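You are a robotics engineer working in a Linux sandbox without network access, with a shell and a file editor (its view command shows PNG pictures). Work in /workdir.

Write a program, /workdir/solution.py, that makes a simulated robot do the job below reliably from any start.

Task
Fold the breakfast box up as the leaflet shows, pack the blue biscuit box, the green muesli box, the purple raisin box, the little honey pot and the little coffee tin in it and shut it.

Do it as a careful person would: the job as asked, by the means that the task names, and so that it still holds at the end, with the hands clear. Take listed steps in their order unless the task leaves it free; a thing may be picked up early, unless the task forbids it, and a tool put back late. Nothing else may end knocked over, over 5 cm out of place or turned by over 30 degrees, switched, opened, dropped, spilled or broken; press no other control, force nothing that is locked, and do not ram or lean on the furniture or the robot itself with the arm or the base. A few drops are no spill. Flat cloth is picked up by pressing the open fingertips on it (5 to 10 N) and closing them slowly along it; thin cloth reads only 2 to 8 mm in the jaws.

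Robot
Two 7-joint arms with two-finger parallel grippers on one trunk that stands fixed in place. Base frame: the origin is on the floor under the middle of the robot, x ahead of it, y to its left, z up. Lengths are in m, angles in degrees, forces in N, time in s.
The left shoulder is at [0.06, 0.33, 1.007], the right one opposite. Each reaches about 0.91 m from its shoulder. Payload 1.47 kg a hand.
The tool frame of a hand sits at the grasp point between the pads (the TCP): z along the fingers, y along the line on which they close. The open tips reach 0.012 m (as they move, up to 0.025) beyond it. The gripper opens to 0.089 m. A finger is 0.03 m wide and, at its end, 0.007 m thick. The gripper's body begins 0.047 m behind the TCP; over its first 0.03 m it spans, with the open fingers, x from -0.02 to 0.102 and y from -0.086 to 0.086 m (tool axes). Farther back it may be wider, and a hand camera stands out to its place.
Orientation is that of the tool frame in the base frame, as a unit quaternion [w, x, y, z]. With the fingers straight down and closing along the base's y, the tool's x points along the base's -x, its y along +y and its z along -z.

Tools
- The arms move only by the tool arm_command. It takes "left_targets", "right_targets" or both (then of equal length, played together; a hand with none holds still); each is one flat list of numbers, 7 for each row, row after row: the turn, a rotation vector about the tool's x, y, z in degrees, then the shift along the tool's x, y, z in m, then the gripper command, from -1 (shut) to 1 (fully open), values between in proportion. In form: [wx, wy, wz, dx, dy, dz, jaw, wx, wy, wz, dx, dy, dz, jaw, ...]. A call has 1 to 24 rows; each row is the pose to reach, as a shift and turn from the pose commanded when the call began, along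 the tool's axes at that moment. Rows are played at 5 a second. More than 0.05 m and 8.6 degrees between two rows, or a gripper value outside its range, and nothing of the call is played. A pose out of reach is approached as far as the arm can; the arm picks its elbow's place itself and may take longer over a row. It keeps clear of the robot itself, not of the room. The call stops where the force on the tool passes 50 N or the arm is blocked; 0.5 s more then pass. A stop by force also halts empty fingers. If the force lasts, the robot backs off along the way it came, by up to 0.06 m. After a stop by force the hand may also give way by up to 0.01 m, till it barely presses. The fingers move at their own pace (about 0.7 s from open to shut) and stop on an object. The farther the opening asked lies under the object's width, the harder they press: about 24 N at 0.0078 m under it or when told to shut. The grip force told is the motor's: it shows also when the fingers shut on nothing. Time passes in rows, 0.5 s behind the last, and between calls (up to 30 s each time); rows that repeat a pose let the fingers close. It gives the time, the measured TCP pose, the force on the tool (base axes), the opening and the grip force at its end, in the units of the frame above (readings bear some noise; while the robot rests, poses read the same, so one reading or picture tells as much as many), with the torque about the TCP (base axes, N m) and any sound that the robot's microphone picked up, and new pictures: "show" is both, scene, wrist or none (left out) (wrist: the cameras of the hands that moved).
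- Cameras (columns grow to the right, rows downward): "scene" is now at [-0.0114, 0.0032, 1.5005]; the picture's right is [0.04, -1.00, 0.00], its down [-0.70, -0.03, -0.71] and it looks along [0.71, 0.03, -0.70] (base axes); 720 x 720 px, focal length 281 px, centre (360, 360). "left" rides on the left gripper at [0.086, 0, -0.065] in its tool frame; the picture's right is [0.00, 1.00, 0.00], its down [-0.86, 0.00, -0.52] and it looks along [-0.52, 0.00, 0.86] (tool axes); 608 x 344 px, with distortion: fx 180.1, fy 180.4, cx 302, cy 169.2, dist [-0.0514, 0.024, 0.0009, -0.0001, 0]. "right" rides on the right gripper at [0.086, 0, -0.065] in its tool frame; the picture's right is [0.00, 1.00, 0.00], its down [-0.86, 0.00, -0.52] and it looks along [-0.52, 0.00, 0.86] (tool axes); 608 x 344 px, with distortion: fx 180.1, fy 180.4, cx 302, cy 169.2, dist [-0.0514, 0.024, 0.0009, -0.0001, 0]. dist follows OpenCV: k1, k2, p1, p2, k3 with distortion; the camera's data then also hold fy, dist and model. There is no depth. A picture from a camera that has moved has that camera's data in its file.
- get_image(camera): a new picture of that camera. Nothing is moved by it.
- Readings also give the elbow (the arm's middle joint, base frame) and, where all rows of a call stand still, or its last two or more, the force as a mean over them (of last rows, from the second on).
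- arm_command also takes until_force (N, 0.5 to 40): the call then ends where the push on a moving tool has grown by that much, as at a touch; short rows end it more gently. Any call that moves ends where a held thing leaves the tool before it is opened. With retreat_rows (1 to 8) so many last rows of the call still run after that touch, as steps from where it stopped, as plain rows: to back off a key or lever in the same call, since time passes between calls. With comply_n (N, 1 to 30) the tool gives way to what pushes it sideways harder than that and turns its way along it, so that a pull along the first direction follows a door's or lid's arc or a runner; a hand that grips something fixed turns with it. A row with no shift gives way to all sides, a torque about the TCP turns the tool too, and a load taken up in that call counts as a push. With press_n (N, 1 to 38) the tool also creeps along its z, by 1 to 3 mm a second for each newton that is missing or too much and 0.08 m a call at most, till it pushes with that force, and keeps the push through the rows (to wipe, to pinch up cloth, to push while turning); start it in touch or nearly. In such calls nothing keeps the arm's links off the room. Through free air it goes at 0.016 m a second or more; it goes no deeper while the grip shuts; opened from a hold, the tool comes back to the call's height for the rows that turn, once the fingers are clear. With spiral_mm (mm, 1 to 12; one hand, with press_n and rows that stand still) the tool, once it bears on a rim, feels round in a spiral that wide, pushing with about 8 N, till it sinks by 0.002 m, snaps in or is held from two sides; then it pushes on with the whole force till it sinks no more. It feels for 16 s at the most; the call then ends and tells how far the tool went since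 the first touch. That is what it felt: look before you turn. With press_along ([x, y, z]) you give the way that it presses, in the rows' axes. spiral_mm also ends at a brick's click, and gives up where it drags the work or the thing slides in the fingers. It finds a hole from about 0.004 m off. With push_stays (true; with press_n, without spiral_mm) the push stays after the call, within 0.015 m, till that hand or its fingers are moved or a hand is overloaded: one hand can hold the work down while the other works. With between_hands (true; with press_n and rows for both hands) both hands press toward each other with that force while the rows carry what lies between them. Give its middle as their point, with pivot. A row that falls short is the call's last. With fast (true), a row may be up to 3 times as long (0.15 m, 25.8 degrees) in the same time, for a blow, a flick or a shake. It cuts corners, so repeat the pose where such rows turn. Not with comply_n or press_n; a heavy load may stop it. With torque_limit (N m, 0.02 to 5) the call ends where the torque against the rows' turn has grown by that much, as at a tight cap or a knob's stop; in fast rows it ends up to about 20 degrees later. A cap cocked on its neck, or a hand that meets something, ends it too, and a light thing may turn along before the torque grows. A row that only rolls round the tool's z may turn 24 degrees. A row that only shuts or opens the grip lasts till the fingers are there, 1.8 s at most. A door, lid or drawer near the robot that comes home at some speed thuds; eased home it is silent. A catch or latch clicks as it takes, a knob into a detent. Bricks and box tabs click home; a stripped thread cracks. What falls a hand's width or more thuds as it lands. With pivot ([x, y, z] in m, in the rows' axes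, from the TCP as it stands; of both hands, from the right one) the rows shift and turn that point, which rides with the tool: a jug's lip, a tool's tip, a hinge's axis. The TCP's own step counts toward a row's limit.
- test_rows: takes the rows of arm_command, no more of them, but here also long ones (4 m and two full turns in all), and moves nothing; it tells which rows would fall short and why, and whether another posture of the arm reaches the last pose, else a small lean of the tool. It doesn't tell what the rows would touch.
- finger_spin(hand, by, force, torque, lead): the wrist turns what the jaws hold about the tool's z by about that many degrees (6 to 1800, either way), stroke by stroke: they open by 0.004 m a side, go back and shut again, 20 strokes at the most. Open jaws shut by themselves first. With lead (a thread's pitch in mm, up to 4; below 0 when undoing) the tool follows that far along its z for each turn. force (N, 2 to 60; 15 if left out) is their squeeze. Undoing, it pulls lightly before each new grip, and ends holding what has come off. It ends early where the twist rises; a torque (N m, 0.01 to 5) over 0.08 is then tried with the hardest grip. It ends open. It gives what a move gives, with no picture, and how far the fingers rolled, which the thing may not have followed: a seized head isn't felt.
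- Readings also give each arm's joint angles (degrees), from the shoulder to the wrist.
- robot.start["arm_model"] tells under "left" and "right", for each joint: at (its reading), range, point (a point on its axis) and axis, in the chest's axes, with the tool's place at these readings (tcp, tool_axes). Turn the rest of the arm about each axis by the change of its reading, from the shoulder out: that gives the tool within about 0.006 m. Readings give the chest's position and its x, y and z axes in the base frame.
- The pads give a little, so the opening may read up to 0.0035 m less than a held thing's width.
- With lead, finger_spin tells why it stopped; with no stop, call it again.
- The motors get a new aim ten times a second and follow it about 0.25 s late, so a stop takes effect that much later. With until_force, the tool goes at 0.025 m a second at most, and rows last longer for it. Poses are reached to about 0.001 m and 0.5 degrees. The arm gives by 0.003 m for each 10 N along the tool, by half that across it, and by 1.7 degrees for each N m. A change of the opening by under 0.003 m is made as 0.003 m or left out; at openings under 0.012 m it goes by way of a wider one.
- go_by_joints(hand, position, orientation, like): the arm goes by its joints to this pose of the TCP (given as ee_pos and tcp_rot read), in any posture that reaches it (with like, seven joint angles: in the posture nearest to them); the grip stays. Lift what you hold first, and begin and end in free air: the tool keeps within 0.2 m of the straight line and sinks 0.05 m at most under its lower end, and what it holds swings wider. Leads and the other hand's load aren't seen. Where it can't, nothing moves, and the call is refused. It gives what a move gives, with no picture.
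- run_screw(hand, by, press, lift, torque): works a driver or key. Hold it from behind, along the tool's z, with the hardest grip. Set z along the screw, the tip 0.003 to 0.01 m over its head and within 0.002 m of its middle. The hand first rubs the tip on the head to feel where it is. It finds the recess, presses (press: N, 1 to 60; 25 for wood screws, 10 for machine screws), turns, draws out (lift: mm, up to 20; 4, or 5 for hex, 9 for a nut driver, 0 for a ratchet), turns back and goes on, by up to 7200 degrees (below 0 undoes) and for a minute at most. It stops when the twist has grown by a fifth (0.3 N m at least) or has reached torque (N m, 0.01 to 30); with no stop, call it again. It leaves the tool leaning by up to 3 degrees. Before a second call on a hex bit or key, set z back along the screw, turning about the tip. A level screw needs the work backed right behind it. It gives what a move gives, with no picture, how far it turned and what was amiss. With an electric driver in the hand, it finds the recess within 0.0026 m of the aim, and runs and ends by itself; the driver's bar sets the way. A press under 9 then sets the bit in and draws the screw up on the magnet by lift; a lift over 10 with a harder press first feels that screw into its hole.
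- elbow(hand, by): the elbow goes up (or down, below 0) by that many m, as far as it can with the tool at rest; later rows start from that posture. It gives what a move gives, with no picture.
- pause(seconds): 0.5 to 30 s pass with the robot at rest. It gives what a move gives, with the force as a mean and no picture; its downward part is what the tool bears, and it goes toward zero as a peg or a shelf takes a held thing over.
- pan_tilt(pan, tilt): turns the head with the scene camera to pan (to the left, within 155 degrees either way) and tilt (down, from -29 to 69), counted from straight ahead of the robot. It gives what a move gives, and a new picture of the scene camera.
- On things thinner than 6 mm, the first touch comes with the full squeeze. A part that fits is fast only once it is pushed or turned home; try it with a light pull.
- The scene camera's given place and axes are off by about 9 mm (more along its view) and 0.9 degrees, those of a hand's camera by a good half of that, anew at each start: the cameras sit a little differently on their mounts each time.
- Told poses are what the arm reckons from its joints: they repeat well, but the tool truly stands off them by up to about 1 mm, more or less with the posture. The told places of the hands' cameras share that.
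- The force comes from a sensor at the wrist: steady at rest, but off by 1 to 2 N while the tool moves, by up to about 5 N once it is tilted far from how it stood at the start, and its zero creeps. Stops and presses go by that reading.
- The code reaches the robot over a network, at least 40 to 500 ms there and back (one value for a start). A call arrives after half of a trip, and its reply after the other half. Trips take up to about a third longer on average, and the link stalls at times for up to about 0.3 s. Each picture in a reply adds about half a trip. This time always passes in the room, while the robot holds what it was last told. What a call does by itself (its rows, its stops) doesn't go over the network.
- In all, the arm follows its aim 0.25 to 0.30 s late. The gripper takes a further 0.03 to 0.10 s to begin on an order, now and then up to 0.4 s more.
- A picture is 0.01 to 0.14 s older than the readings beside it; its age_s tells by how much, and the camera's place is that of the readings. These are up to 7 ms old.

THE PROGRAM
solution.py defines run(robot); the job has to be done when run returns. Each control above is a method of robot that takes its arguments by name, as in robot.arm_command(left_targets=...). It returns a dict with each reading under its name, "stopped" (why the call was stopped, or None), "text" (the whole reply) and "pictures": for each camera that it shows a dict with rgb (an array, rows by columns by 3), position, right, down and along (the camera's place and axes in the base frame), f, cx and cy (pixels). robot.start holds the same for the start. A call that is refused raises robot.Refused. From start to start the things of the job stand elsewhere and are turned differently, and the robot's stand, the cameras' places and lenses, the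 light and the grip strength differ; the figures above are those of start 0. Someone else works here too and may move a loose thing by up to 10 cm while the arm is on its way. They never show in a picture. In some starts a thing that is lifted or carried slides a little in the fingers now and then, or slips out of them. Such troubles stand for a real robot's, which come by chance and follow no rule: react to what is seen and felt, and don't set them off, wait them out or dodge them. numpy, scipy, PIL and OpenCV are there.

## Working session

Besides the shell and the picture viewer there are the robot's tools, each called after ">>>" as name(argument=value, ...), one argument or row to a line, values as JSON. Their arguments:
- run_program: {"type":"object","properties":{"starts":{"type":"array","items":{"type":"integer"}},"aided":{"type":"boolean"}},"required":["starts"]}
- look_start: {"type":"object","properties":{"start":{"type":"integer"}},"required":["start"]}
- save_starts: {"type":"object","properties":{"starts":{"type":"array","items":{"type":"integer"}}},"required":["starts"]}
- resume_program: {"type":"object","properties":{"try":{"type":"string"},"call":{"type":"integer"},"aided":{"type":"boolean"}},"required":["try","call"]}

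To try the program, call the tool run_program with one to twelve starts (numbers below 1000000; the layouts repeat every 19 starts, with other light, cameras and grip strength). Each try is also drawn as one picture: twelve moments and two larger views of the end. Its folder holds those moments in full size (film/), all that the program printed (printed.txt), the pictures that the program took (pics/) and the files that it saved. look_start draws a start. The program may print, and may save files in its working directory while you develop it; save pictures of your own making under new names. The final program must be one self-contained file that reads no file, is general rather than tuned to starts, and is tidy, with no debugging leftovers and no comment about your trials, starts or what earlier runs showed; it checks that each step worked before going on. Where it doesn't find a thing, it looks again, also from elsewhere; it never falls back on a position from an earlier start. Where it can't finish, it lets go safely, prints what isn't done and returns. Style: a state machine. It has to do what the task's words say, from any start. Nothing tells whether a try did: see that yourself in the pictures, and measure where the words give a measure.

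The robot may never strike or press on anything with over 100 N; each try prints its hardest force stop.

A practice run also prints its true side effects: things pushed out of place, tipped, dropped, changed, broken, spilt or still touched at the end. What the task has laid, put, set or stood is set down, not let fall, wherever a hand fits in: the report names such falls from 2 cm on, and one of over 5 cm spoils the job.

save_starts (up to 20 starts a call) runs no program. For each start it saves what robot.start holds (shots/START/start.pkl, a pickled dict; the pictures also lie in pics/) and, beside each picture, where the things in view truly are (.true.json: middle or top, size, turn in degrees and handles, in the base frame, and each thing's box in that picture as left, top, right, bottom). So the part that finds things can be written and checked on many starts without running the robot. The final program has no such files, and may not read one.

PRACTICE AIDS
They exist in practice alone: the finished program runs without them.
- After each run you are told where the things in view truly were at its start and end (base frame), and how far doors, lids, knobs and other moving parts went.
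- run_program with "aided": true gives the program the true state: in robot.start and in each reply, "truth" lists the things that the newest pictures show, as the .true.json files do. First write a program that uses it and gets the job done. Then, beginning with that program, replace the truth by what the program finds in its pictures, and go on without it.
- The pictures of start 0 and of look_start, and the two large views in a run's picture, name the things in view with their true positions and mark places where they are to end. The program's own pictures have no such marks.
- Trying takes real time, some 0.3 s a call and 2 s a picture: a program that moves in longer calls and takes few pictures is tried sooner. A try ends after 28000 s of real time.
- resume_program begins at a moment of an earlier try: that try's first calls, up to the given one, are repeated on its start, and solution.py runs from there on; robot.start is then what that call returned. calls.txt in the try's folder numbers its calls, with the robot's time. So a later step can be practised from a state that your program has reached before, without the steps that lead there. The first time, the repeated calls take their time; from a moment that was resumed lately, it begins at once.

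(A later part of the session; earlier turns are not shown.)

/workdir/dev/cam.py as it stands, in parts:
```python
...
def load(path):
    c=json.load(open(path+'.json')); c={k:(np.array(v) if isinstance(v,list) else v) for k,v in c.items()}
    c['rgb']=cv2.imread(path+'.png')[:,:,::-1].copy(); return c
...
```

```bash
cd /workdir; cat src/d_job.py
```

```text
# ---------------------------------------------------------------- weighing plans

AMPLE = 0.012


def key_poses(poses, every=5):
    return poses[:-1:every] + poses[-1:]


def room_of(plan, table, needed=-np.inf):
    """The least margin, in m, that a plan leaves to the arms' limits, anything tall and the table's edge."""
    room = np.inf
    for move in plan:
        for hand, poses in move.paths.items():
            poses = key_poses(poses)
            room = min(room, comfort(hand, poses))
            for pose in poses:
                if room < needed:
                    return room
                balls = hand_balls(hand, pose)
                room = min(room, table.clearance(balls[:-3]) - 0.005)
                if tip_of(pose)[2] < table.height + 0.003:
                    room = min(room, balls[[0, 4], 0].min() - table.front + 0.008)
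    return room


def best_plan(plans, room):
    """The first plan with ample room, or else the one with the most, if it has any."""
    most, best = 0.0, None
    for plan in plans:
        margin = room(plan, most)
        if margin >= AMPLE:
            return plan
        if margin >= most:
            most, best = margin, plan
    return best


def swept_by(plan):
    """The balls that the hands fill while they carry out a plan."""
    return np.vstack([hand_balls(hand, pose)[:8] for move in plan for hand, poses in move.paths.items()
                      for pose in key_poses(poses, 2)])


def lies_at(thing, place, goal, distance):
    return (np.linalg.norm((place.origin - goal.origin)[:2]) < distance
            and (thing.round or abs(wrap(place.yaw - goal.yaw, 180)) < 12))


def frames_between(start, goal, swing, lead):
    """Frames from `start` to `goal`; with `lead` above 0 the slide comes before the turn, below 0 after it."""
    shift = goal.origin - start.origin
    count = int(4 + (1 + abs(lead)) * max(abs(swing) / 4, np.linalg.norm(shift) / 0.012))

    def timed(share, early):
        return np.clip(share * (1 + abs(lead)) - max(0, -early), 0, 1)

    return [start.moved(*(shift * timed(share, lead))[:2], swing * timed(share, -lead))
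            for share in np.linspace(0, 1, count)]


# ---------------------------------------------------------------- the job

HEAD_TILT = 52
USUAL_TABLE_HEIGHT = 0.74
SIDE_UP = 68
HANDS_APART = 0.0
OVER_WALL = 0.068
TOUCH_GAP = 0.0006


class Job:
    """What is known of the table, the box and the things, and the means to look at them and move them."""

    def __init__(self, robot):
        self.robot = robot
        self.arms = Arms(robot)
        self.cameras = {name: Camera(name) for name in ('scene', *SIDEWAYS)}
        self.table = None
        self.box = None
        self.angles = dict(FLAT)
        self.expected = {}
        self.places = {}
        self.packed = set()
        self.locked = False
        self.seen = False
        self.tries = Counter()

    def count(self, task, most):
        self.tries[task] += 1
        if self.tries[task] > most:
            raise GiveUp(f'no headway with the {task}')

    # ---- looking

    def picture(self, camera):
        return View(self.cameras[camera], self.robot.get_image(camera=camera)['pictures'][camera])

    def level(self):
        """A fingertip height that clears the box."""
        corners = np.vstack(panel_corners(self.angles) + panel_corners({**self.angles, **self.expected}))
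        return self.table.height + max(0.075, corners[:, 2].max() + 0.035)

    def go_home(self, but=None):
        for hand in sorted(SIDEWAYS, key=lambda hand: -tip_of(self.arms.aim[hand])[2]):
            if hand != but and np.linalg.norm(self.arms.aim[hand].tcp - Arms.home(hand).tcp) > 0.02:
                self.arms.travel(hand, Arms.home(hand), self.level() + 0.03)

    def head_views(self):
        """Pictures of the table with the hands out of the way: straight ahead first, then from aside."""
        self.go_home()
        yield self.picture('scene')
        for pan in (25, -25):
            self.arms.note(self.robot.pan_tilt(pan=pan, tilt=HEAD_TILT))
            view = self.picture('scene')
            self.arms.note(self.robot.pan_tilt(pan=0, tilt=HEAD_TILT))
            yield view

    def find_box(self):
        grid = Grid((0.2, -0.75), (1.1, 0.75), 0.005)
        for view in self.head_views():
            for angles in ({**self.angles, **self.expected}, self.angles):
                box = search_box(view, grid, self.table.height, angles, self.box)
                if box:
                    self.box, _ = fit_box([view], box, angles)
                    return view
        raise Trouble('the box is nowhere to be seen')

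    def view_of_box(self, hand, camera, height):
        """A picture from above the box, or as near to that as the hand gets."""
        middle = self.box.world([0.0, 0.04, 0.0])
        inward = unit((shoulder(hand) - middle) * [1, 1, 0]) @ self.box.axes
        plans = ([travel(hand, looking_pose(self.box, ([0.0, 0.04, 0.0] + inward * back)[:2], camera, height))]
                 for back in np.arange(0, 0.3, 0.02))
        plan = best_plan(plans, self.room)
        if not plan:
            return None
        self.arms.travel(hand, plan[0].paths[hand][0], self.level() + 0.03)
        return self.picture(hand)

    def look_at_box(self):
        """Finds the box's frame and the angles of the creases that were worked on last."""
        height = max(0.21, self.level() - self.table.height + 0.02)
        sprung = ['back wall'] if self.locked else ['right side', 'left side']
        likely = {**{name: self.angles[name] for name in sprung}, **self.expected}
        for _ in range(3):
            hand, camera = max(product(SIDEWAYS, (0, 180)), key=lambda choice: self.room(
                [travel(choice[0], looking_pose(self.box, (0.0, 0.04), choice[1], height))]))
            self.go_home(but=hand)
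            view = self.view_of_box(hand, camera, height)
            if view:
                box, _ = max((fit_box([view], self.box, {**self.angles, **change}) for change in (likely, {})),
                             key=lambda fit: fit[1])
                angles = fit_angles(view, box, self.angles, likely)
                box, share = fit_box([view], box, angles, spans=(0.005, 0.003))
                if share > 0.55:
                    self.box, self.angles, self.expected = box, angles, {}
                    return view
            self.find_box()
        raise Trouble('the box does not look as it should')

    def table_views(self):
        """Pictures of the table from the head, then from each hand over its half."""
        yield from self.head_views()
        for hand, y in product(SIDEWAYS, (0.42, 0.15)):
            spots = (Frame(x, y * SIDEWAYS[hand], self.table.height, 0.0) for x in (0.58, 0.5, 0.42))
            plan = best_plan(([travel(hand, looking_pose(spot, (0.0, 0.0), 0, 0.26))] for spot in spots), self.room)
            if plan:
                self.go_home(but=hand)
                self.arms.travel(hand, plan[0].paths[hand][0], self.level() + 0.03)
                yield self.picture(hand)

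    def box_hides(self, view, thing, place):
        points = self.box.local(thing_balls(thing, place)[:, :3])
        return (first_hit(fold_up(self.angles), self.box.local(view.eye()), points) < 1).any()

    def look_for_things(self, from_above):
        """Sees which things lie in the box and where the others are.

        A place that is known stays as it is while the picture agrees with it or the box hides it.
        """
        known, self.places = self.places, {}
        if self.locked:
            grid = Grid(self.box.origin - 0.16, self.box.origin + 0.16, 0.001)
            inside = (np.abs(self.box.local(grid.points(0))[..., :2]) < (0.09, 0.05)).all(axis=-1)
            for thing in THINGS:
                place = find_thing(from_above, thing, grid, self.table.height + CARD, inside)
                if place:
                    self.places[thing] = place
                    self.packed.add(thing)
        grid = Grid((0.28, -0.7), (1.0, 0.7), 0.002)
        points = grid.points(self.table.height)
        allowed = (points[..., 0] > self.table.front - 0.01) & (Table.grid.look_up(self.table.free, points) > 0.012)
        if self.locked:
            allowed &= (np.abs(self.box.local(points)[..., :2]) > (0.11, 0.075)).any(axis=-1)
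        views = self.table_views()
        while len(self.places) < len(THINGS) and (view := next(views, None)):
            for thing in [thing for thing in THINGS if thing not in self.places]:
                apart = np.all([np.linalg.norm(points - other.origin, axis=-1) > 0.03
                                for other in self.places.values()], axis=0)
                place = find_thing(view, thing, grid, self.table.height, allowed & apart)
                old = None if thing in self.packed else known.get(thing)
                if old and (lies_at(thing, place, old, 0.012) if place else self.box_hides(view, thing, old)):
                    place = old
                if place:
                    self.places[thing] = place
                    self.packed.discard(thing)

    def look(self):
        if not self.seen:
            view = self.look_at_box()
            if not self.is_shut():
                self.look_for_things(view)
            self.seen = True

    def is_shut(self):
        return self.angles['back wall'] > 78 and self.angles['lid'] > 80

    def feel_table(self):
        """The table's height, by a touch on the middle of the blank."""
        plans = ([travel(hand, self.box.pose([0.0, 0.0, 0.05], attitude(camera)))]
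                 for hand, camera in product(SIDEWAYS, (0, 90, -90, 180)))
        plan = best_plan(plans, self.room)
        if not plan:
            raise Trouble('no hand gets at the blank')
        (hand, (above,)), = plan[0].paths.items()
        self.perform(plan)
        if not self.arms.feel(hand, shifted(above, -0.09 * UP), 3):
            raise Trouble('the table is not where it seemed to be')
        height = tip_of(self.arms.measured(hand)._replace(width=0.0))[2] - CARD - TOUCH_GAP
        self.arms.move(hand, [above], 0.02)
        return height

    # ---- moving

    def room(self, plan, needed=-np.inf):
        return room_of(plan, self.table, needed)

    def room_to_carry(self, thing, box, plan, needed=-np.inf):
        """The margin of a carrying plan, also to the box at `box` and, for the load, to the table's edge."""
        room = self.room(plan, needed)
        if room < needed:
            return room
        (hand, poses), = plan[3].paths.items()
        path = rows_through(poses[0], poses, 0.025)
        tips = np.array([tip_of(pose) for pose in path])
        walls = box_balls(box, self.angles)
        walls = walls[walls[:, 2] > self.table.height + 0.012]
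        if not len(walls):
            return room
        balls = [hand_balls(hand, pose)[:-3] for pose in path]
        if thing in self.packed:
            return min(room, gap_between(np.vstack(balls), walls) + 0.008)
        low = tips[tips[:, 2] < self.table.height + CARRY_HEIGHT + 0.015]
        balls.append(np.column_stack([low, np.full(len(low), thing.length / 2 + 0.003)]))
        nearest = min(self.table.front + 0.015, tips[0, 0] - AMPLE)
        return min(room, gap_between(np.vstack(balls), walls), tips[:, 0].min() - nearest)

    def perform(self, plan):
        self.seen = False
        arms = self.arms
        for move in plan:
            (hand, poses), *_ = move.paths.items()
            if move.kind == 'travel':
                near = np.linalg.norm((poses[0].tcp - arms.aim[hand].tcp)[:2]) < 0.03
                arms.travel(hand, poses[0], 0.0 if near else self.level())
            elif move.kind == 'feel':
                if arms.feel(hand, poses[0], 5):
                    raise Trouble(f'something is in the way of the {hand} hand')
            elif move.kind == 'bear':
                arms.bear(hand, poses, move.force, move.step)
            elif move.kind == 'together':
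                arms.move_both(move.paths['left'], move.paths['right'], move.step)
            else:
                arms.move(hand, poses, move.step)
            if move.wait:
                arms.pause(move.wait)
            if move.grip and not move.grip - 0.0045 < arms.width(hand) < move.grip + 0.003:
                raise Trouble(f'the {hand} hand has not got hold')

    def set_down(self, hand, opened):
        """Lowers the load till it rests and lets it go, unless it comes to rest much too high."""
        arms = self.arms
        arms.feel(hand, shifted(opened, -0.005 * UP)._replace(width=arms.aim[hand].width), 2.5)
        if arms.measured(hand).tcp[2] > opened.tcp[2] + 0.025:
            return False
        arms.carrying = None
        opened = arms.aim[hand]._replace(width=opened.width)
        arms.move(hand, [opened] * 3 + [shifted(opened, 0.08 * UP)], 0.02)
        return True

    def carry(self, thing, plan):
        """Carries out a carrying plan; where the thing cannot be set down, it is taken back."""
        (hand, (opened,)), = plan[4].paths.items()
        del self.places[thing]
        self.perform(plan[:3])
        self.arms.carrying = thing.name
        self.perform(plan[3:4])
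        if not self.set_down(hand, opened):
            self.arms.move(hand, plan[3].paths[hand][::-1], 0.025)
            self.set_down(hand, plan[1].paths[hand][0])
            raise Trouble(f'something is in the way of the {thing.name}')

    def move_thing(self, thing, plans):
        """Looks at a thing from near by and carries it by the best of `plans(place)`; tells whether there was one."""
        looked_from = None
        for _ in range(4):
            place = self.places[thing]
            plan = best_plan(plans(place), lambda plan, needed: self.room_to_carry(thing, self.box, plan, needed))
            if not plan:
                return looked_from is not None
            (hand, (pose,)), = plan[0].paths.items()
            if looked_from and looked_from[0] == hand and is_near(pose, looked_from[1], 0.012, 15):
                self.carry(thing, plan)
                return True
            self.count(thing.name, 30)
            self.go_home(but=hand)
            self.perform(plan[:1])
            looked_from = hand, pose
            grid = Grid(place.origin - 0.12, place.origin + 0.12, 0.0008)
            self.places[thing] = find_thing(self.picture(hand), thing, grid, place.origin[2])
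            if not self.places[thing]:
                break
        del self.places[thing]
        raise Trouble(f'the {thing.name} is not where it was')

    def grips(self, thing, place, box=None, upright=False):
        """The hands and attitudes that can take a thing beside the others and the box, the plainest first."""
        others = [thing_balls(other, at) for other, at in self.places.items() if other != thing]
        others = np.vstack(others + ([box_balls(box, self.angles)] if box else []) + [np.zeros((1, 4))])
        cameras = range(0, 360, 30) if thing.round else (90, -90) if upright else (90, -90, 0, 180)
        hands = sorted(SIDEWAYS, key=lambda hand: np.linalg.norm(place.origin - shoulder(hand)))
        for hand, lean in product(hands, (0,) if upright else (0, 15, -15, 30, -30)):
            for camera in sorted(cameras, key=lambda camera: abs(
                    roll(hand, gripping(thing, place, attitude(camera))) + 40)):
                axes = attitude(camera, lean, camera)
                plan = taking_plan(hand, thing, place, axes)
                if self.room(plan, 0) >= 0 and gap_between(swept_by(plan), others) > -0.005:
                    yield hand, camera, axes

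    def park(self, thing, zone):
        """Puts a thing aside, out of `zone` and of the place where the box is worked on."""
        station = self.station()
        later = np.array([(*station.world([x, y, 0]), 0.1) for x in (-0.14, 0, 0.14)
                          for y in np.arange(-0.16, 0.33, 0.06)]
                         + [(*self.box.toward(station, share).origin, 0.3) for share in (0, 0.5, 1)])
        others = np.array([at.origin for other, at in self.places.items() if other != thing]).reshape(-1, 3)
        bare = cv2.erode(self.table.bare.astype(np.uint8), disc(0.06 / Table.grid.cell))

        def plans(place):
            spots = [np.array([x, y, self.table.height]) for x in np.arange(0.36, 0.8, 0.03)
                     for y in np.arange(-0.54, 0.55, 0.03)]
            spots = [spot for spot in spots if Table.grid.look_up(bare, spot)
                     and (np.linalg.norm(others - spot, axis=1) > 0.105).all()
                     and gap_between(np.array([[*spot, 0.045]]), zone) > 0.01]
            spots.sort(key=lambda spot: np.linalg.norm(spot - place.origin)
                       - 20 * min(0.0, gap_between(np.array([[*spot, 0.045]]), later)))
            grips = list(islice(self.grips(thing, place, self.box), 4))
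            for spot, (hand, _, axes), swing in product(spots[:40], grips, (0, 40, -40, 80, -80)):
                goal = Frame(*spot, place.yaw + swing)
                if any(self.room(taking_plan(hand, thing, goal, attitude(camera)), AMPLE) >= AMPLE
                       for camera in (90, -90)):
                    yield carrying_plan(hand, thing, place, axes, [goal.moved(dz=CARRY_HEIGHT)], goal)

        if not self.move_thing(thing, plans):
            raise Trouble(f'there is no way to move the {thing.name}')

    def clear(self, zone):
        """Parks a thing that lies in the zone; tells whether the zone was clear already."""
        for thing, place in self.places.items():
            if thing not in self.packed and gap_between(thing_balls(thing, place), zone) < 0.008:
                self.park(thing, zone)
                return False
        return True

    def station(self):
        """The box's frame at which both hands get at it best: lengthwise ahead, with the lid to the left."""
        return Frame(max(0.49, self.table.front + 0.125), -0.1, self.table.height, 0.0)

    def bring_box(self, goal):
        """Takes the box toward `goal` by a wall that stands, or drags it while it is flat."""
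        if not goal:
            raise Trouble('there is no place where the hands get at the box')
        walls = [FRONT_WALL] if self.locked else []
        if self.angles['back wall'] < 20:
            walls += [side_wall(sign) for sign, side in SIDE_NAME.items() if self.angles[side + ' side'] > SIDE_UP]
        outline = box_balls(Frame(0, 0, 0, 0), self.angles)[::3]

        def sweep(frames):
            return np.vstack([np.column_stack([frame.world(outline[:, :3]), outline[:, 3]]) for frame in frames])

        def options():
            nearest = wrap(goal.yaw - self.box.yaw)
            for share, swing, lead in product((1, 0.5), (nearest, nearest - 360 * np.sign(nearest)), (0, 1, -1)):
                frames = frames_between(self.box, goal, swing, lead)
                frames = frames[:int(len(frames) * share) + 1]
                if abs(swing) < 240 and self.table.clearance(sweep(frames[2:])) > min(
                        0.015, self.table.clearance(sweep(frames[:1])) - 0.002):
                    for wall, hand, camera in product(walls, SIDEWAYS, (1, -1)):
                        yield steering_plan(hand, self.box, wall, camera, frames, 0.028), frames

        def drags():
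            shift = goal.origin - self.box.origin
            shift *= min(1, 0.06 / np.linalg.norm(shift))
            for y, hand, camera in product((0.0, 0.1, 0.18, -0.1), SIDEWAYS, (0, 90, 180, -90)):
                yield (dragging_plan(hand, self.box, (0.0, y), camera, shift),
                       [self.box.moved(*(shift * share)[:2]) for share in (0, 0.5, 1)])

        option = best_plan(options() if walls else drags(), lambda option, needed: self.room(option[0], needed))
        if not option:
            raise Trouble('there is no way to move the box')
        plan, frames = option
        if self.clear(np.vstack([sweep(frames), swept_by(plan)])):
            self.count('moving of the box', 25)
            self.box = frames[-1]
            self.perform(plan)

    def find_station(self, room_at, yaws, near):
        """Another frame for the box, as near to `near` as may be, at which `room_at(frame)` is ample."""
        x, y, z = self.station().origin
        goals = [Frame(x + dx, y + dy, z, yaw) for dx in (0, 0.02, -0.02, 0.04, 0.06, 0.08)
                 for dy in (0, 0.03, -0.03, 0.06, -0.06, 0.1, 0.14, 0.18) for yaw in yaws]
        goals.sort(key=lambda goal: np.linalg.norm(goal.origin - near.origin) + 0.001 * abs(wrap(goal.yaw - near.yaw)))

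        def room(goal, needed):
            if np.linalg.norm(goal.origin - self.box.origin) < 0.01 and abs(wrap(goal.yaw - self.box.yaw)) < 7:
                return -1
            clearance = self.table.clearance(box_balls(goal, self.angles)) - 0.01
            return (min(clearance, room_at(goal)) if clearance > needed else clearance) - 0.004

        return best_plan(goals, room)

    def work(self, task, plans, expected, yaws=(0,)):
        """Carries out one of `plans(box)`, which should leave the angles `expected`, or else makes room for it."""
        def room_at(box):
            plan = best_plan(plans(box), self.room)
            return self.room(plan) if plan else -1

        plan = np.abs(wrap(np.array(yaws) - self.box.yaw)).min() < 10 and best_plan(plans(self.box), self.room)
        if not plan:
            self.bring_box(self.find_station(room_at, yaws, self.station()))
        elif self.clear(np.vstack([swept_by(plan), box_balls(self.box, self.angles)])):
            self.count(task, 5)
            try:
                self.perform(plan)
            finally:
                self.expected = expected

    def recover(self):
        """Sets down what is held, lets go and takes both hands out of the way."""
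        arms = self.arms
        self.seen = False
        for hand in SIDEWAYS:
            arms.aim_at_measured(hand)
        for hand in sorted(SIDEWAYS, key=lambda hand: arms.aim[hand].axes[2, 2], reverse=True):
            if np.linalg.norm(arms.aim[hand].tcp - Arms.home(hand).tcp) < 0.02:
                continue
            loaded, arms.carrying = arms.carrying and arms.width(hand) > 0.025, None
            if loaded:
                arms.feel(hand, shifted(arms.aim[hand], UP * (self.table.height - tip_of(arms.aim[hand])[2])), 2.5)
            opened = arms.aim[hand]._replace(width=min(OPEN, arms.width(hand) + 0.012))
            arms.move(hand, [opened] * 3 + [shifted(opened, -0.07 * opened.axes[:, 2])], 0.015)
        if self.table:
            self.go_home()
```

```bash
cd /workdir; cat src/e_states.py; cat dev/harness.py; cat dev/spy.py
```

```text
# ---------------------------------------------------------------- the states
#
# Each state looks first and does one thing; it names the next state only once it sees its own work done.

def survey(job):
    """Finds the table and the blank, feels the table's height and sees how the cameras sit on their mounts."""
    for camera in job.cameras.values():
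        camera.mount = np.zeros(6)
    for hand in SIDEWAYS:
        job.arms.take_posture(hand)
    job.arms.note(job.robot.pan_tilt(pan=0, tilt=HEAD_TILT))
    job.table = Table(job.picture('scene'), USUAL_TABLE_HEIGHT)
    views = [job.find_box()]
    job.table = Table(views[0], job.feel_table())
    job.box = Frame(*job.box.origin[:2], job.table.height, job.box.yaw)
    for hand in SIDEWAYS:
        job.go_home(but=hand)
        away = bearing(job.box.origin - shoulder(hand)) - job.box.yaw
        views += filter(None, (job.view_of_box(hand, away + side, height)
                               for side, height in ((-90, 0.21), (0, 0.13), (90, 0.21))))
    box, _ = fit_box(views[1:], job.box, FLAT, (0.035, 0.02))
    views.append(next(job.head_views()))
    job.box, _ = fit_box(views, box, FLAT, (0.03, 0.02, 0.012, 0.005, 0.003), list(job.cameras.values()))
    if min(fit_box([view], job.box, FLAT, (0.003,))[1] for view in views) < 0.5:
        raise Trouble('the pictures of the blank do not agree')
    job.table = Table(views[-1], job.table.height)
    return sides


def sides(job):
    job.look()
    flat = [sign for sign, side in SIDE_NAME.items() if job.angles[side + ' side'] <= SIDE_UP]
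    if not flat:
        return ears

    def plans(box, sign):
        for worker, camera in product(SIDEWAYS, (1, -1)):
            holder = OTHER[worker]
            stroke_plan = side_plan(box, job.angles, sign, worker, camera, attitude(0))[3:-2]
            if job.room(stroke_plan, 0) < 0:
                continue
            working = np.vstack([hand_balls(worker, pose) for move in stroke_plan
                                 for pose in key_poses(move.paths[worker])])
            holdings = []
            for lean, toward, side in product((12, 24), range(0, 360, 30), (0, 90, -90)):
                holding = attitude(toward + side, lean, toward)
                pose = box.pose([-sign * 0.03, 0, CARD], holding)
                holdings.append((min(gap_between(hand_balls(holder, pose), working) - HANDS_APART,
                                     job.room([travel(holder, pose)])), holding))
            room, holding = max(holdings, key=lambda option: option[0])
            if room > 0:
                yield side_plan(box, job.angles, sign, worker, camera, holding)

    sign = next((sign for sign in flat if best_plan(plans(job.box, sign), job.room)), flat[0])
    name = SIDE_NAME[sign] + ' side'
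    yaws = [job.box.yaw] + ([0, -30, -60, -90, 30, 60, 90] if len(flat) == 1 else [])
    job.work(name, lambda box: plans(box, sign), {name: 81}, yaws)
    return sides


def ears(job):
    job.look()
    for end, word, least, bend in ((-1, 'front', 72, 153), (1, 'back', 78, 162)):
        names = {sign: f'{side} {word} ear' for sign, side in SIDE_NAME.items()}
        short = {sign: (job.angles[name], bend + 3 * job.tries[word + ' ears'])
                 for sign, name in names.items() if job.angles[name] < least}
        if short:
            job.work(word + ' ears', lambda box: [ear_plan(box, end, short)],
                     {names[sign]: 86 for sign in short})
            return ears
    return front_wall


FRONT_LOCKED = dict.fromkeys(('right side', 'left side', 'front wall', 'wall top', 'inner wall',
                              'right front ear', 'left front ear'), 90.0)


def front_wall(job):
    job.look()
    if job.angles['front wall'] > 80 and job.angles['wall top'] + job.angles['inner wall'] > 140:
        if job.arms.clicks or job.tries['lock'] >= 2:
            job.locked = True
            job.angles.update(FRONT_LOCKED)
            return lid_edges
        job.work('lock', lambda box: [locking_plan(box, -0.03 if job.tries['lock'] else 0.03)], FRONT_LOCKED)
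        return front_wall
    job.work('front wall', lambda box: [front_plan(box, job.angles)], FRONT_LOCKED)
    return front_wall


def lid_edges(job):
    job.look()
    for name, least, bend, rest in (('flap', 22, 90, 45), ('right wing', 80, 153, 89), ('left wing', 80, 153, 89)):
        if job.angles[name] < least:
            bend += 4 * job.tries[name] if job.angles[name] > 60 else 0
            job.work(name, lambda box: [lid_edge_plan(box, job.angles, name, bend)], {name: rest})
            return lid_edges
    return back_wall


def back_wall(job):
    job.look()
    if job.angles['back wall'] > 33:
        return packing
    job.work('back wall', lambda box: [back_plan(box)], {'back wall': 44})
    return back_wall


def slot_of(thing, box):
    return Frame(*box.world([*thing.slot, CARD]), box.yaw)


def packing_plans(job, thing, place, box):
    """The ways to take a thing to its slot: in over the front wall or a side, or straight if it is in the box."""
    x, y = thing.slot
    for hand, camera, axes in job.grips(thing, place, box, upright=True):
        for swing in (0, 180) if thing in job.packed else (0,):
            def at(x, y, z):
                return Frame(*box.world([x, y, z]), box.yaw - 90 - camera + swing)

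            if comfort(hand, [gripping(thing, at(x, y, OVER_WALL), axes)]) < 0:
                continue
            ways = [[at(*entry, CARRY_HEIGHT), at(*entry, OVER_WALL), at(x, y, OVER_WALL)]
                    for entry in ((x, -0.125), (-0.18, -0.005), (0.18, -0.005))]
            ways.sort(key=lambda way: np.linalg.norm(way[0].origin - place.origin))
            for way in [[at(x, y, CARD + CARRY_HEIGHT)]] if thing in job.packed else ways:
                yield carrying_plan(hand, thing, place, axes, way, at(x, y, CARD))


def packing(job):
    job.look()
    loose = [thing for thing in THINGS if thing in job.places and thing not in job.packed]
    astray = [thing for thing in THINGS if thing in job.places and thing in job.packed
              and not lies_at(thing, job.places[thing], slot_of(thing, job.box), 0.011) and job.tries[thing.name] < 12]
    for thing in astray + loose:
        if job.move_thing(thing, lambda place: packing_plans(job, thing, place, job.box)):
            return packing
    if len(job.packed) == len(THINGS):
        return shutting
    if not loose:
        raise Trouble('not to be seen: ' + ', '.join(thing.name for thing in THINGS if thing not in job.packed))
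    for thing in loose:
        if not any(job.grips(thing, job.places[thing], upright=True)):
            job.park(thing, box_balls(job.box, job.angles))
            return packing

    def room_for(things, box):
        least = np.inf
        for thing in things:
            def room(plan, needed=-np.inf):
                return job.room_to_carry(thing, box, plan, needed)

            plan = best_plan(packing_plans(job, thing, job.places[thing], box), room)
            if not plan:
                return -1
            least = min(least, room(plan))
        return least

    for things in [loose] + [[thing] for thing in loose]:
        goal = job.find_station(lambda box: room_for(things, box), (-75, -60, -90), job.station().moved(0, 0.06, -70))
        if goal:
            job.bring_box(goal)
            return packing
    job.park(loose[0], box_balls(job.box, job.angles))
    return packing


def shutting(job):
    job.look()
    if job.is_shut():
        job.go_home()
        return None
    if len(job.packed) < len(THINGS):
        return packing
    job.work('lid', lambda box: [shutting_plan(box, job.angles)], {'back wall': 88, 'lid': 92, 'flap': 88})
    return shutting


STEPS = {'survey': 'finding the blank', 'sides': 'folding the sides up', 'ears': 'folding the ears in',
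         'front_wall': 'locking the front wall', 'lid_edges': "creasing the lid's flap and wings",
         'back_wall': 'raising the back wall', 'packing': 'packing the things', 'shutting': 'shutting the lid'}
MOST_TROUBLES = 8


def run(robot):
    job, state = Job(robot), survey
    troubles = Counter()
    while state:
        try:
            state = state(job)
        except (Trouble, robot.Refused) as trouble:
            name = state.__name__
            print(f'Trouble in {STEPS[name]}: {trouble}')
            troubles[name] += 1
            with suppress(Trouble, robot.Refused):
                job.recover()
            if troubles[name] >= MOST_TROUBLES or isinstance(trouble, GiveUp):
                print('Not done: ' + ', '.join(list(STEPS.values())[list(STEPS).index(name):]) + '.')
                return
    print('The box is folded, packed and shut.')
import sys,pickle,time,traceback,numpy as np,glob,os
import main as M
from spy import Spy,SH
STATES=('sides','ears','front_wall','lid_edges','back_wall','packing','shutting')
NAME={'flap':'lid flap','right wing':'right lid wing','left wing':'left lid wing'}
class Stop(Exception): pass
def go(robot,resume=None,truth=False,stop=None,patch=None):
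    """resume=(try, call)"""
    spy=Spy(robot,resume[1] if resume else 0); snaps={}; Job=M.Job; first=None
    job=Job(spy); spy.job=job
    if resume:
        snaps={k:v for k,v in pickle.load(open(f'/workdir/runs/{resume[0]}/snaps.pkl','rb')).items() if k<=resume[1]}
        first,d,a,sp=pickle.loads(snaps[resume[1]]); job.__dict__.update(d); job.arms.__dict__.update(a); spy.truth={**sp,**spy.truth}
        job.places={next(t for t in M.THINGS if t.name==k.name):v for k,v in job.places.items()}; job.packed={t for t in M.THINGS if t.name in [k.name for k in job.packed]}
    M.Job=lambda r:job
    def wrap(name):
        f=getattr(M,name)
        def g(job):
            if name==stop: raise Stop
            if spy.n not in snaps:
                a={k:v for k,v in job.arms.__dict__.items() if k!='robot'}; a['readings']={k:v for k,v in a['readings'].items() if k!='pictures'}
                snaps[spy.n]=pickle.dumps((name,{k:v for k,v in job.__dict__.items() if k not in('robot','arms')},a,spy.truth)); pickle.dump(snaps,open('snaps.pkl','wb'))
                print(f'== {name} at {spy.n} t={job.arms.readings["clock"]:.0f} real={time.time()-spy.t0:.0f} cpu={time.process_time():.0f}')
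            return f(job)
        g.__name__=name; setattr(M,name,g)
    for n in STATES: wrap(n)
    if first:
        def survey(job): return getattr(M,first)
        M.survey=survey
    lab=Job.look_at_box
    def look_at_box(self):
        before=(self.box,dict(self.angles),dict(self.expected),self.locked); v=lab(self); t=spy.truth.get('breakfast box')
        pickle.dump((before,self.box,self.angles,self.cameras,self.table.height),open(f'look_{spy.n:03d}.pkl','wb'))
        e=f' err {np.round((self.box.origin[:2]-t["centre"][:2])*1000,1)} {M.wrap(self.box.yaw-t["yaw"]):.1f}' if t else ''
        ta={n:spy.truth.get('breakfast box '+NAME.get(n,n),{}).get('now') for n in M.PANELS}
        e+=''.join(f' {SH[NAME.get(n,n)]}={self.angles[n]:.0f}/{a:.0f}' for n,a in ta.items() if a is not None and (n in before[2] or abs(a-self.angles[n])>4))
        print(f'   box {np.round(self.box.origin[:2],3)} {self.box.yaw:.1f}{e}'); return v
    ft=Job.feel_table
    def feel_table(self):
        h=ft(self); print(f'   table {h:.4f}'); return h
    Job.feel_table=feel_table
    Job.look_at_box=look_at_box
    if patch: patch(job)
    try: M.run(spy)
    except Stop: print('stopped')
    except Exception: print(traceback.format_exc())
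    print(f'end t={job.arms.readings["clock"]:.0f} real={time.time()-spy.t0:.0f} cpu={time.process_time():.0f}')
"""development wrapper: logs every call, keeps truth beside pictures, saves job states for resuming"""
import sys,pickle,json,numpy as np,traceback,time
from scipy.spatial.transform import Rotation as Rot
np.set_printoptions(suppress=True,precision=4,linewidth=200)
SH={'right side':'rS','left side':'lS','right front ear':'rfE','left front ear':'lfE','right back ear':'rbE','left back ear':'lbE','front wall':'FW','wall top':'WT','inner wall':'IW','back wall':'BW','lid':'LID','lid flap':'FL','left lid wing':'lW','right lid wing':'rW'}
class Spy:
    def __init__(s,robot,n=0):
        s._r=robot; s.start=robot.start; s.Refused=robot.Refused; s.n=n; s.job=None; s.ang={}; s.pb=None; s.truth={}; s.items={}
        s.log=open('log.txt','w',buffering=1); sys.stdout=s.log; s.np=0; s.t0=time.time()
        s._truth(robot.start)
    def _truth(s,r):
        for t in r.get('truth',[]): s.truth[t['name']]=t
    def __getattr__(s,name):
        if name.startswith('__'): raise AttributeError(name)
        f=getattr(s._r,name)
        def call(**kw):
            r=f(**kw); s.n+=1; s._truth(r); s._log(name,kw,r); return r
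        return call
    def _log(s,name,kw,r):
        import main as M
        fr=[f.name for f in traceback.extract_stack() if 'main.py' in f.filename and f.name not in ('run','command','play','move','move_both','note','<listcomp>','perform','picture','<genexpr>')]
        out=f'{s.n:3d} '+'>'.join(fr[-2:])
        box=getattr(s.job,'box',None) or M.Frame(0,0,0.74,0)
        f=lambda v,k=1:','.join(f'{x:.{k}f}' for x in v)
        hs=[h for h in ('left','right') if h+'_targets' in kw or kw.get('hand')==h or name=='pause']
        for h in hs:
            w,x,y,z=r[h+'_tcp_rot']; R=Rot.from_quat([x,y,z,w]).as_matrix(); wd=r[h+'_grip_width']
            tip=np.array(r[h+'_ee_pos'])+R[:,2]*M.tip_length(wd); q=r[h+'_joint angles']
            out+=f' {h[0]}({f(box.local(tip)*1000,0)}) F({f(box.axes.T@r[h+"_contact_force"],0)}) w{wd*1000:.0f}'.replace('-0,','0,').replace('-0)','0)')
            if abs(q[6])>160: out+=f' j7={q[6]:.0f}'
            if name=='elbow': out+=f' ELBOW {s.job.arms.elbow_lean(h):.0f}'
        T={t['name']:t for t in r.get('truth',[])}
        if 'breakfast box' in T:
            t=T['breakfast box']; d=box.local(t['centre'])*1000; dy=(t['yaw']-box.yaw+180)%360-180
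            v=np.r_[d,dy,t['tilt']]
            if s.pb is None or np.abs(v-s.pb).max()>1.2: out+=f' box({f(d,0)};{dy:.0f},{t["tilt"]})'; s.pb=v
        for k,t in sorted(T.items()):
            if 'moves' in t:
                k=SH[k[14:]]
                if abs(t['now']-s.ang.get(k,0))>1.5: out+=f' {k}={t["now"]:.0f}'; s.ang[k]=t['now']
            elif 'breakfast' not in k:
                c=np.array(t['centre']); o=s.items.get(k)
                if o is None: s.items[k]=c
                elif np.linalg.norm(c-o)>0.0025: out+=f' {k.split()[-2]}({f(box.local(c)*1000,0)};{(t["yaw"]-box.yaw+180)%360-180:.0f},{t.get("tilt")})'; s.items[k]=c
        known=('clock','left_','right_','chest','head pan','left joints allow','right joints allow','stops so far')
        extra=[l for l in r['text'].split('\n') if l and not l.startswith(known) and name!='get_image']
        extra=[l.replace('the force on the tool changed by as much as was asked; the commanded pose now lies on the row\'s line, as far along as the tool got','touch').replace('; the commanded pose is now the measured one','') for l in extra]
        if extra: out+='  ## '+' / '.join(extra)[:220]
        for cam,p in r.get('pictures',{}).items():
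            out+=f' pic:{cam}'
            if s.truth: pickle.dump((cam,{k:v for k,v in p.items() if k!='rgb'},__import__('cv2').imencode('.png',p['rgb'])[1],dict(s.truth),list(T),fr),open(f'view_{s.n:03d}_{cam}.pkl','wb'))
        print(out)
```

```bash
cd /workdir; ls dev runs shots | head -120; cat dev/vw.py; nproc; free -g
```

```text
dev:
base0.py
bot.py
cam.py
data.pkl
ed.py
fitc.py
geo.py
harness.py
kin.py
lay.py
main.py
mont.py
prim.py
spy.py
t1.py
t2.py
t3.py
t_a.py
t_cal.py
t_gap.py
t_gap2.py
t_o.py
t_st.py
t_tab.py
t_v.py
t_x.py
view.py
vw.py

runs:
002_start11
003_start9
004_start9
005_start9
006_start9
007_start9
008_start9
009_start9
010_start9
011_start11
012_start9
013_start9
014_start9
015_start9
016_start9
017_start9
018_start9
019_start9
020_start9
021_start9
022_start9
023_start9
024_start9
025_start9
026_start9
027_start9
028_start9
029_start9
030_start9
031_start9
032_start10
032_start11
032_start28
032_start47
032_start6
032_start9
033_start0
033_start10
033_start13
033_start18
033_start5
033_start7
034_start9
035_start19
035_start26
035_start32
035_start37

shots:
0
1
10
11
12
13
14
15
16
17
18
2
3
4
5
6
7
8
9
import pickle,cv2,glob,numpy as np
def loadview(f):
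    cam,p,png,truth,seen,fr=pickle.load(open(f,'rb')); p=dict(p); p['rgb']=cv2.imdecode(png,1); return cam,p,truth,seen,fr
def sheet(ims,k=1,cols=3):
    ims=[cv2.resize(np.ascontiguousarray(i[:,:,::-1]),None,fx=k,fy=k,interpolation=cv2.INTER_AREA if k<1 else cv2.INTER_CUBIC) for i in ims]
    W=max(i.shape[1] for i in ims); H=max(i.shape[0] for i in ims)
    ims=[cv2.copyMakeBorder(i,0,H-i.shape[0],0,W-i.shape[1],0) for i in ims]
    while len(ims)%cols: ims.append(ims[0]*0)
    cv2.imwrite('/workdir/v/a.png',np.vstack([np.hstack(ims[i:i+cols]) for i in range(0,len(ims),cols)]))

NAME={'flap':'lid flap','right wing':'right lid wing','left wing':'left lid wing'}
def looks(pattern):
    import main as M
    for f in sorted(glob.glob(f'/workdir/runs/{pattern}/look_*.pkl')):
        before,box,angles,mounts,h=pickle.load(open(f,'rb'))
        vf=glob.glob(f.replace('look_','view_').replace('.pkl','_*.pkl'))
        if not vf: continue
        cam,p,T,seen,fr=loadview(vf[0]); t=T['breakfast box']
        ta={n:(T.get('breakfast box '+NAME.get(n,n),{}).get('now',0.) if n!='base' else 0.) for n in M.PANELS}
        yield dict(file=f,view=M.View(mounts[cam],p),before=before,box=box,angles=angles,tbox=M.Frame(*t['centre'][:2],0.74,t['yaw']),tangles=ta,T=T,tilt=t['tilt'])
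def overlay(view,box,angles,k=3,crop=True,gain=1.0):
    import main as M
    placed=M.fold_up(angles); rim=M.visible_rim(placed,box.local(view.eye()))
    px=view.project(box.world(rim.points)); im=np.clip(view.rgb*gain,0,255).astype(np.uint8)
    im=cv2.resize(im,None,fx=k,fy=k,interpolation=cv2.INTER_CUBIC)
    for p in px: cv2.circle(im,tuple(np.round((p+0.5)*k-0.5).astype(int)),1,(0,255,0),-1)
    lo=np.maximum(px.min(0)-12,0).astype(int)*k; hi=(px.max(0)+12).astype(int)*k
    return im[lo[1]:hi[1],lo[0]:hi[0]] if crop else im
def snap(run,call):
    import main as M
    first,d,a,sp=pickle.loads(pickle.load(open(f'/workdir/runs/{run}/snaps.pkl','rb'))[call])
    job=M.Job.__new__(M.Job); job.__dict__.update(d); job.arms=M.Arms.__new__(M.Arms); job.arms.__dict__.update(a)
    job.places={next(t for t in M.THINGS if t.name==k.name):v for k,v in job.places.items()}
    return job,sp
2
               total        used        free      shared  buff/cache   available
Mem:               3           0           3           0           0           3
Swap:              0           0           0
```

```bash
cd /workdir; ls shots/0 shots/0/pics; python3 -c "
import json;d=json.load(open('shots/0/pics/000_scene.true.json'));print(json.dumps(d)[:3000])"; cat dev/t_st.py | head -40
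```

```text
shots/0:
pics
start.pkl

shots/0/pics:
000_left.json
000_left.png
000_left.true.json
000_right.json
000_right.png
000_right.true.json
000_scene.json
000_scene.png
000_scene.true.json
{"time_s": 0.0, "things": [{"name": "breakfast box", "centre": [0.688, -0.184, 0.741], "size": [0.203, 0.133, 0.003], "yaw": 69.0, "tilt": 0, "foot_top_z": [0.74, 0.743], "box": [385, 350, 449, 392]}, {"name": "blue biscuit box", "centre": [0.635, 0.131, 0.75], "size": [0.07, 0.04, 0.02], "yaw": -9.0, "tilt": 0, "foot_top_z": [0.74, 0.76], "box": [320, 367, 337, 386]}, {"name": "breakfast box inside", "top": [0.686, -0.183, 0.743], "size": [0.176, 0.096], "yaw": 69.0}, {"name": "green muesli box", "centre": [0.705, -0.433, 0.75], "size": [0.06, 0.04, 0.02], "yaw": 91.0, "tilt": 0, "foot_top_z": [0.74, 0.76], "box": [479, 360, 497, 372]}, {"name": "purple raisin box", "centre": [0.58, 0.374, 0.749], "size": [0.05, 0.035, 0.018], "yaw": -167.0, "tilt": 0, "foot_top_z": [0.74, 0.758], "box": [249, 379, 262, 395]}, {"name": "little honey pot", "centre": [0.623, -0.404, 0.75], "size": [0.036, 0.036, 0.02], "yaw": 122.0, "tilt": 0, "foot_top_z": [0.74, 0.76], "box": [478, 377, 491, 389]}, {"name": "little coffee tin", "centre": [0.615, 0.241, 0.75], "size": [0.038, 0.038, 0.02], "yaw": -127.0, "tilt": 0, "foot_top_z": [0.74, 0.76], "box": [291, 374, 303, 386]}, {"name": "breakfast box left lid wing", "centre": [0.477, -0.227, 0.741], "handles": [[0.461, -0.237, 0.741]], "moves": "turns", "axis": [-0.93, 0.36, 0.0], "pivot": [0.487, -0.21, 0.741], "now": 0.0, "shut_open": [90.0, 0.0], "box": [429, 404, 447, 432]}, {"name": "breakfast box left back ear", "centre": [0.557, -0.269, 0.741], "handles": [[0.541, -0.252, 0.741]], "moves": "turns", "axis": [0.36, 0.93, 0.0], "pivot": [0.583, -0.28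, 0.741], "now": 0.0, "shut_open": [90.0, 0.0], "box": [439, 391, 456, 407]}, {"name": "breakfast box lid flap", "centre": [0.445, -0.091, 0.741], "handles": [[0.432, -0.086, 0.741]], "moves": "turns", "axis": [0.36, 0.93, 0.0], "pivot": [0.464, -0.098, 0.741], "now": 0.0, "shut_open": [90.0, 0.0], "box": [368, 412, 427, 443]}, {"name": "breakfast box lid", "centre": [0.521, -0.12, 0.741], "moves": "turns", "axis": [0.36, 0.93, 0.0], "pivot": [0.579, -0.142, 0.741], "now": -0.0, "shut_open": [90.0, 0.0], "box": [367, 384, 437, 433]}, {"name": "breakfast box back wall", "centre": [0.602, -0.151, 0.741], "moves": "turns", "axis": [0.36, 0.93, 0.0], "pivot": [0.626, -0.16, 0.741], "now": -0.0, "shut_open": [90.0, 0.0], "box": [380, 374, 441, 403]}, {"name": "breakfast box left side", "centre": [0.642, -0.302, 0.741], "moves": "turns", "axis": [-0.93, 0.36, 0.0], "pivot": [0.651, -0.279, 0.741], "now": 0.0, "shut_open": [90.0, 0.0], "box": [442, 365, 463, 396]}]}
import sys,time,json; sys.path.insert(0,'/workdir/dev'); sys.dont_write_bytecode=True
from main import *
A=dict(FLAT)
def c(plan): return round(1000*min(comfort(h,key_poses(ps)) for m in plan for h,ps in m.paths.items()))
for x in (0.49,0.52,0.55,0.58):
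  for y in (-0.07,-0.1,-0.13,-0.16):
    b=Frame(x,y,0.74,0)
    print(x,y,[c(p) for p in (ear_plan(b,-1,{1:(0,153),-1:(0,153)}),ear_plan(b,1,{1:(0,160),-1:(0,160)}),front_plan(b,A),*[lid_edge_plan(b,A,n,153) for n in ('flap','right wing','left wing')],back_plan(b),shutting_plan(b,{'back wall':45}))])
```

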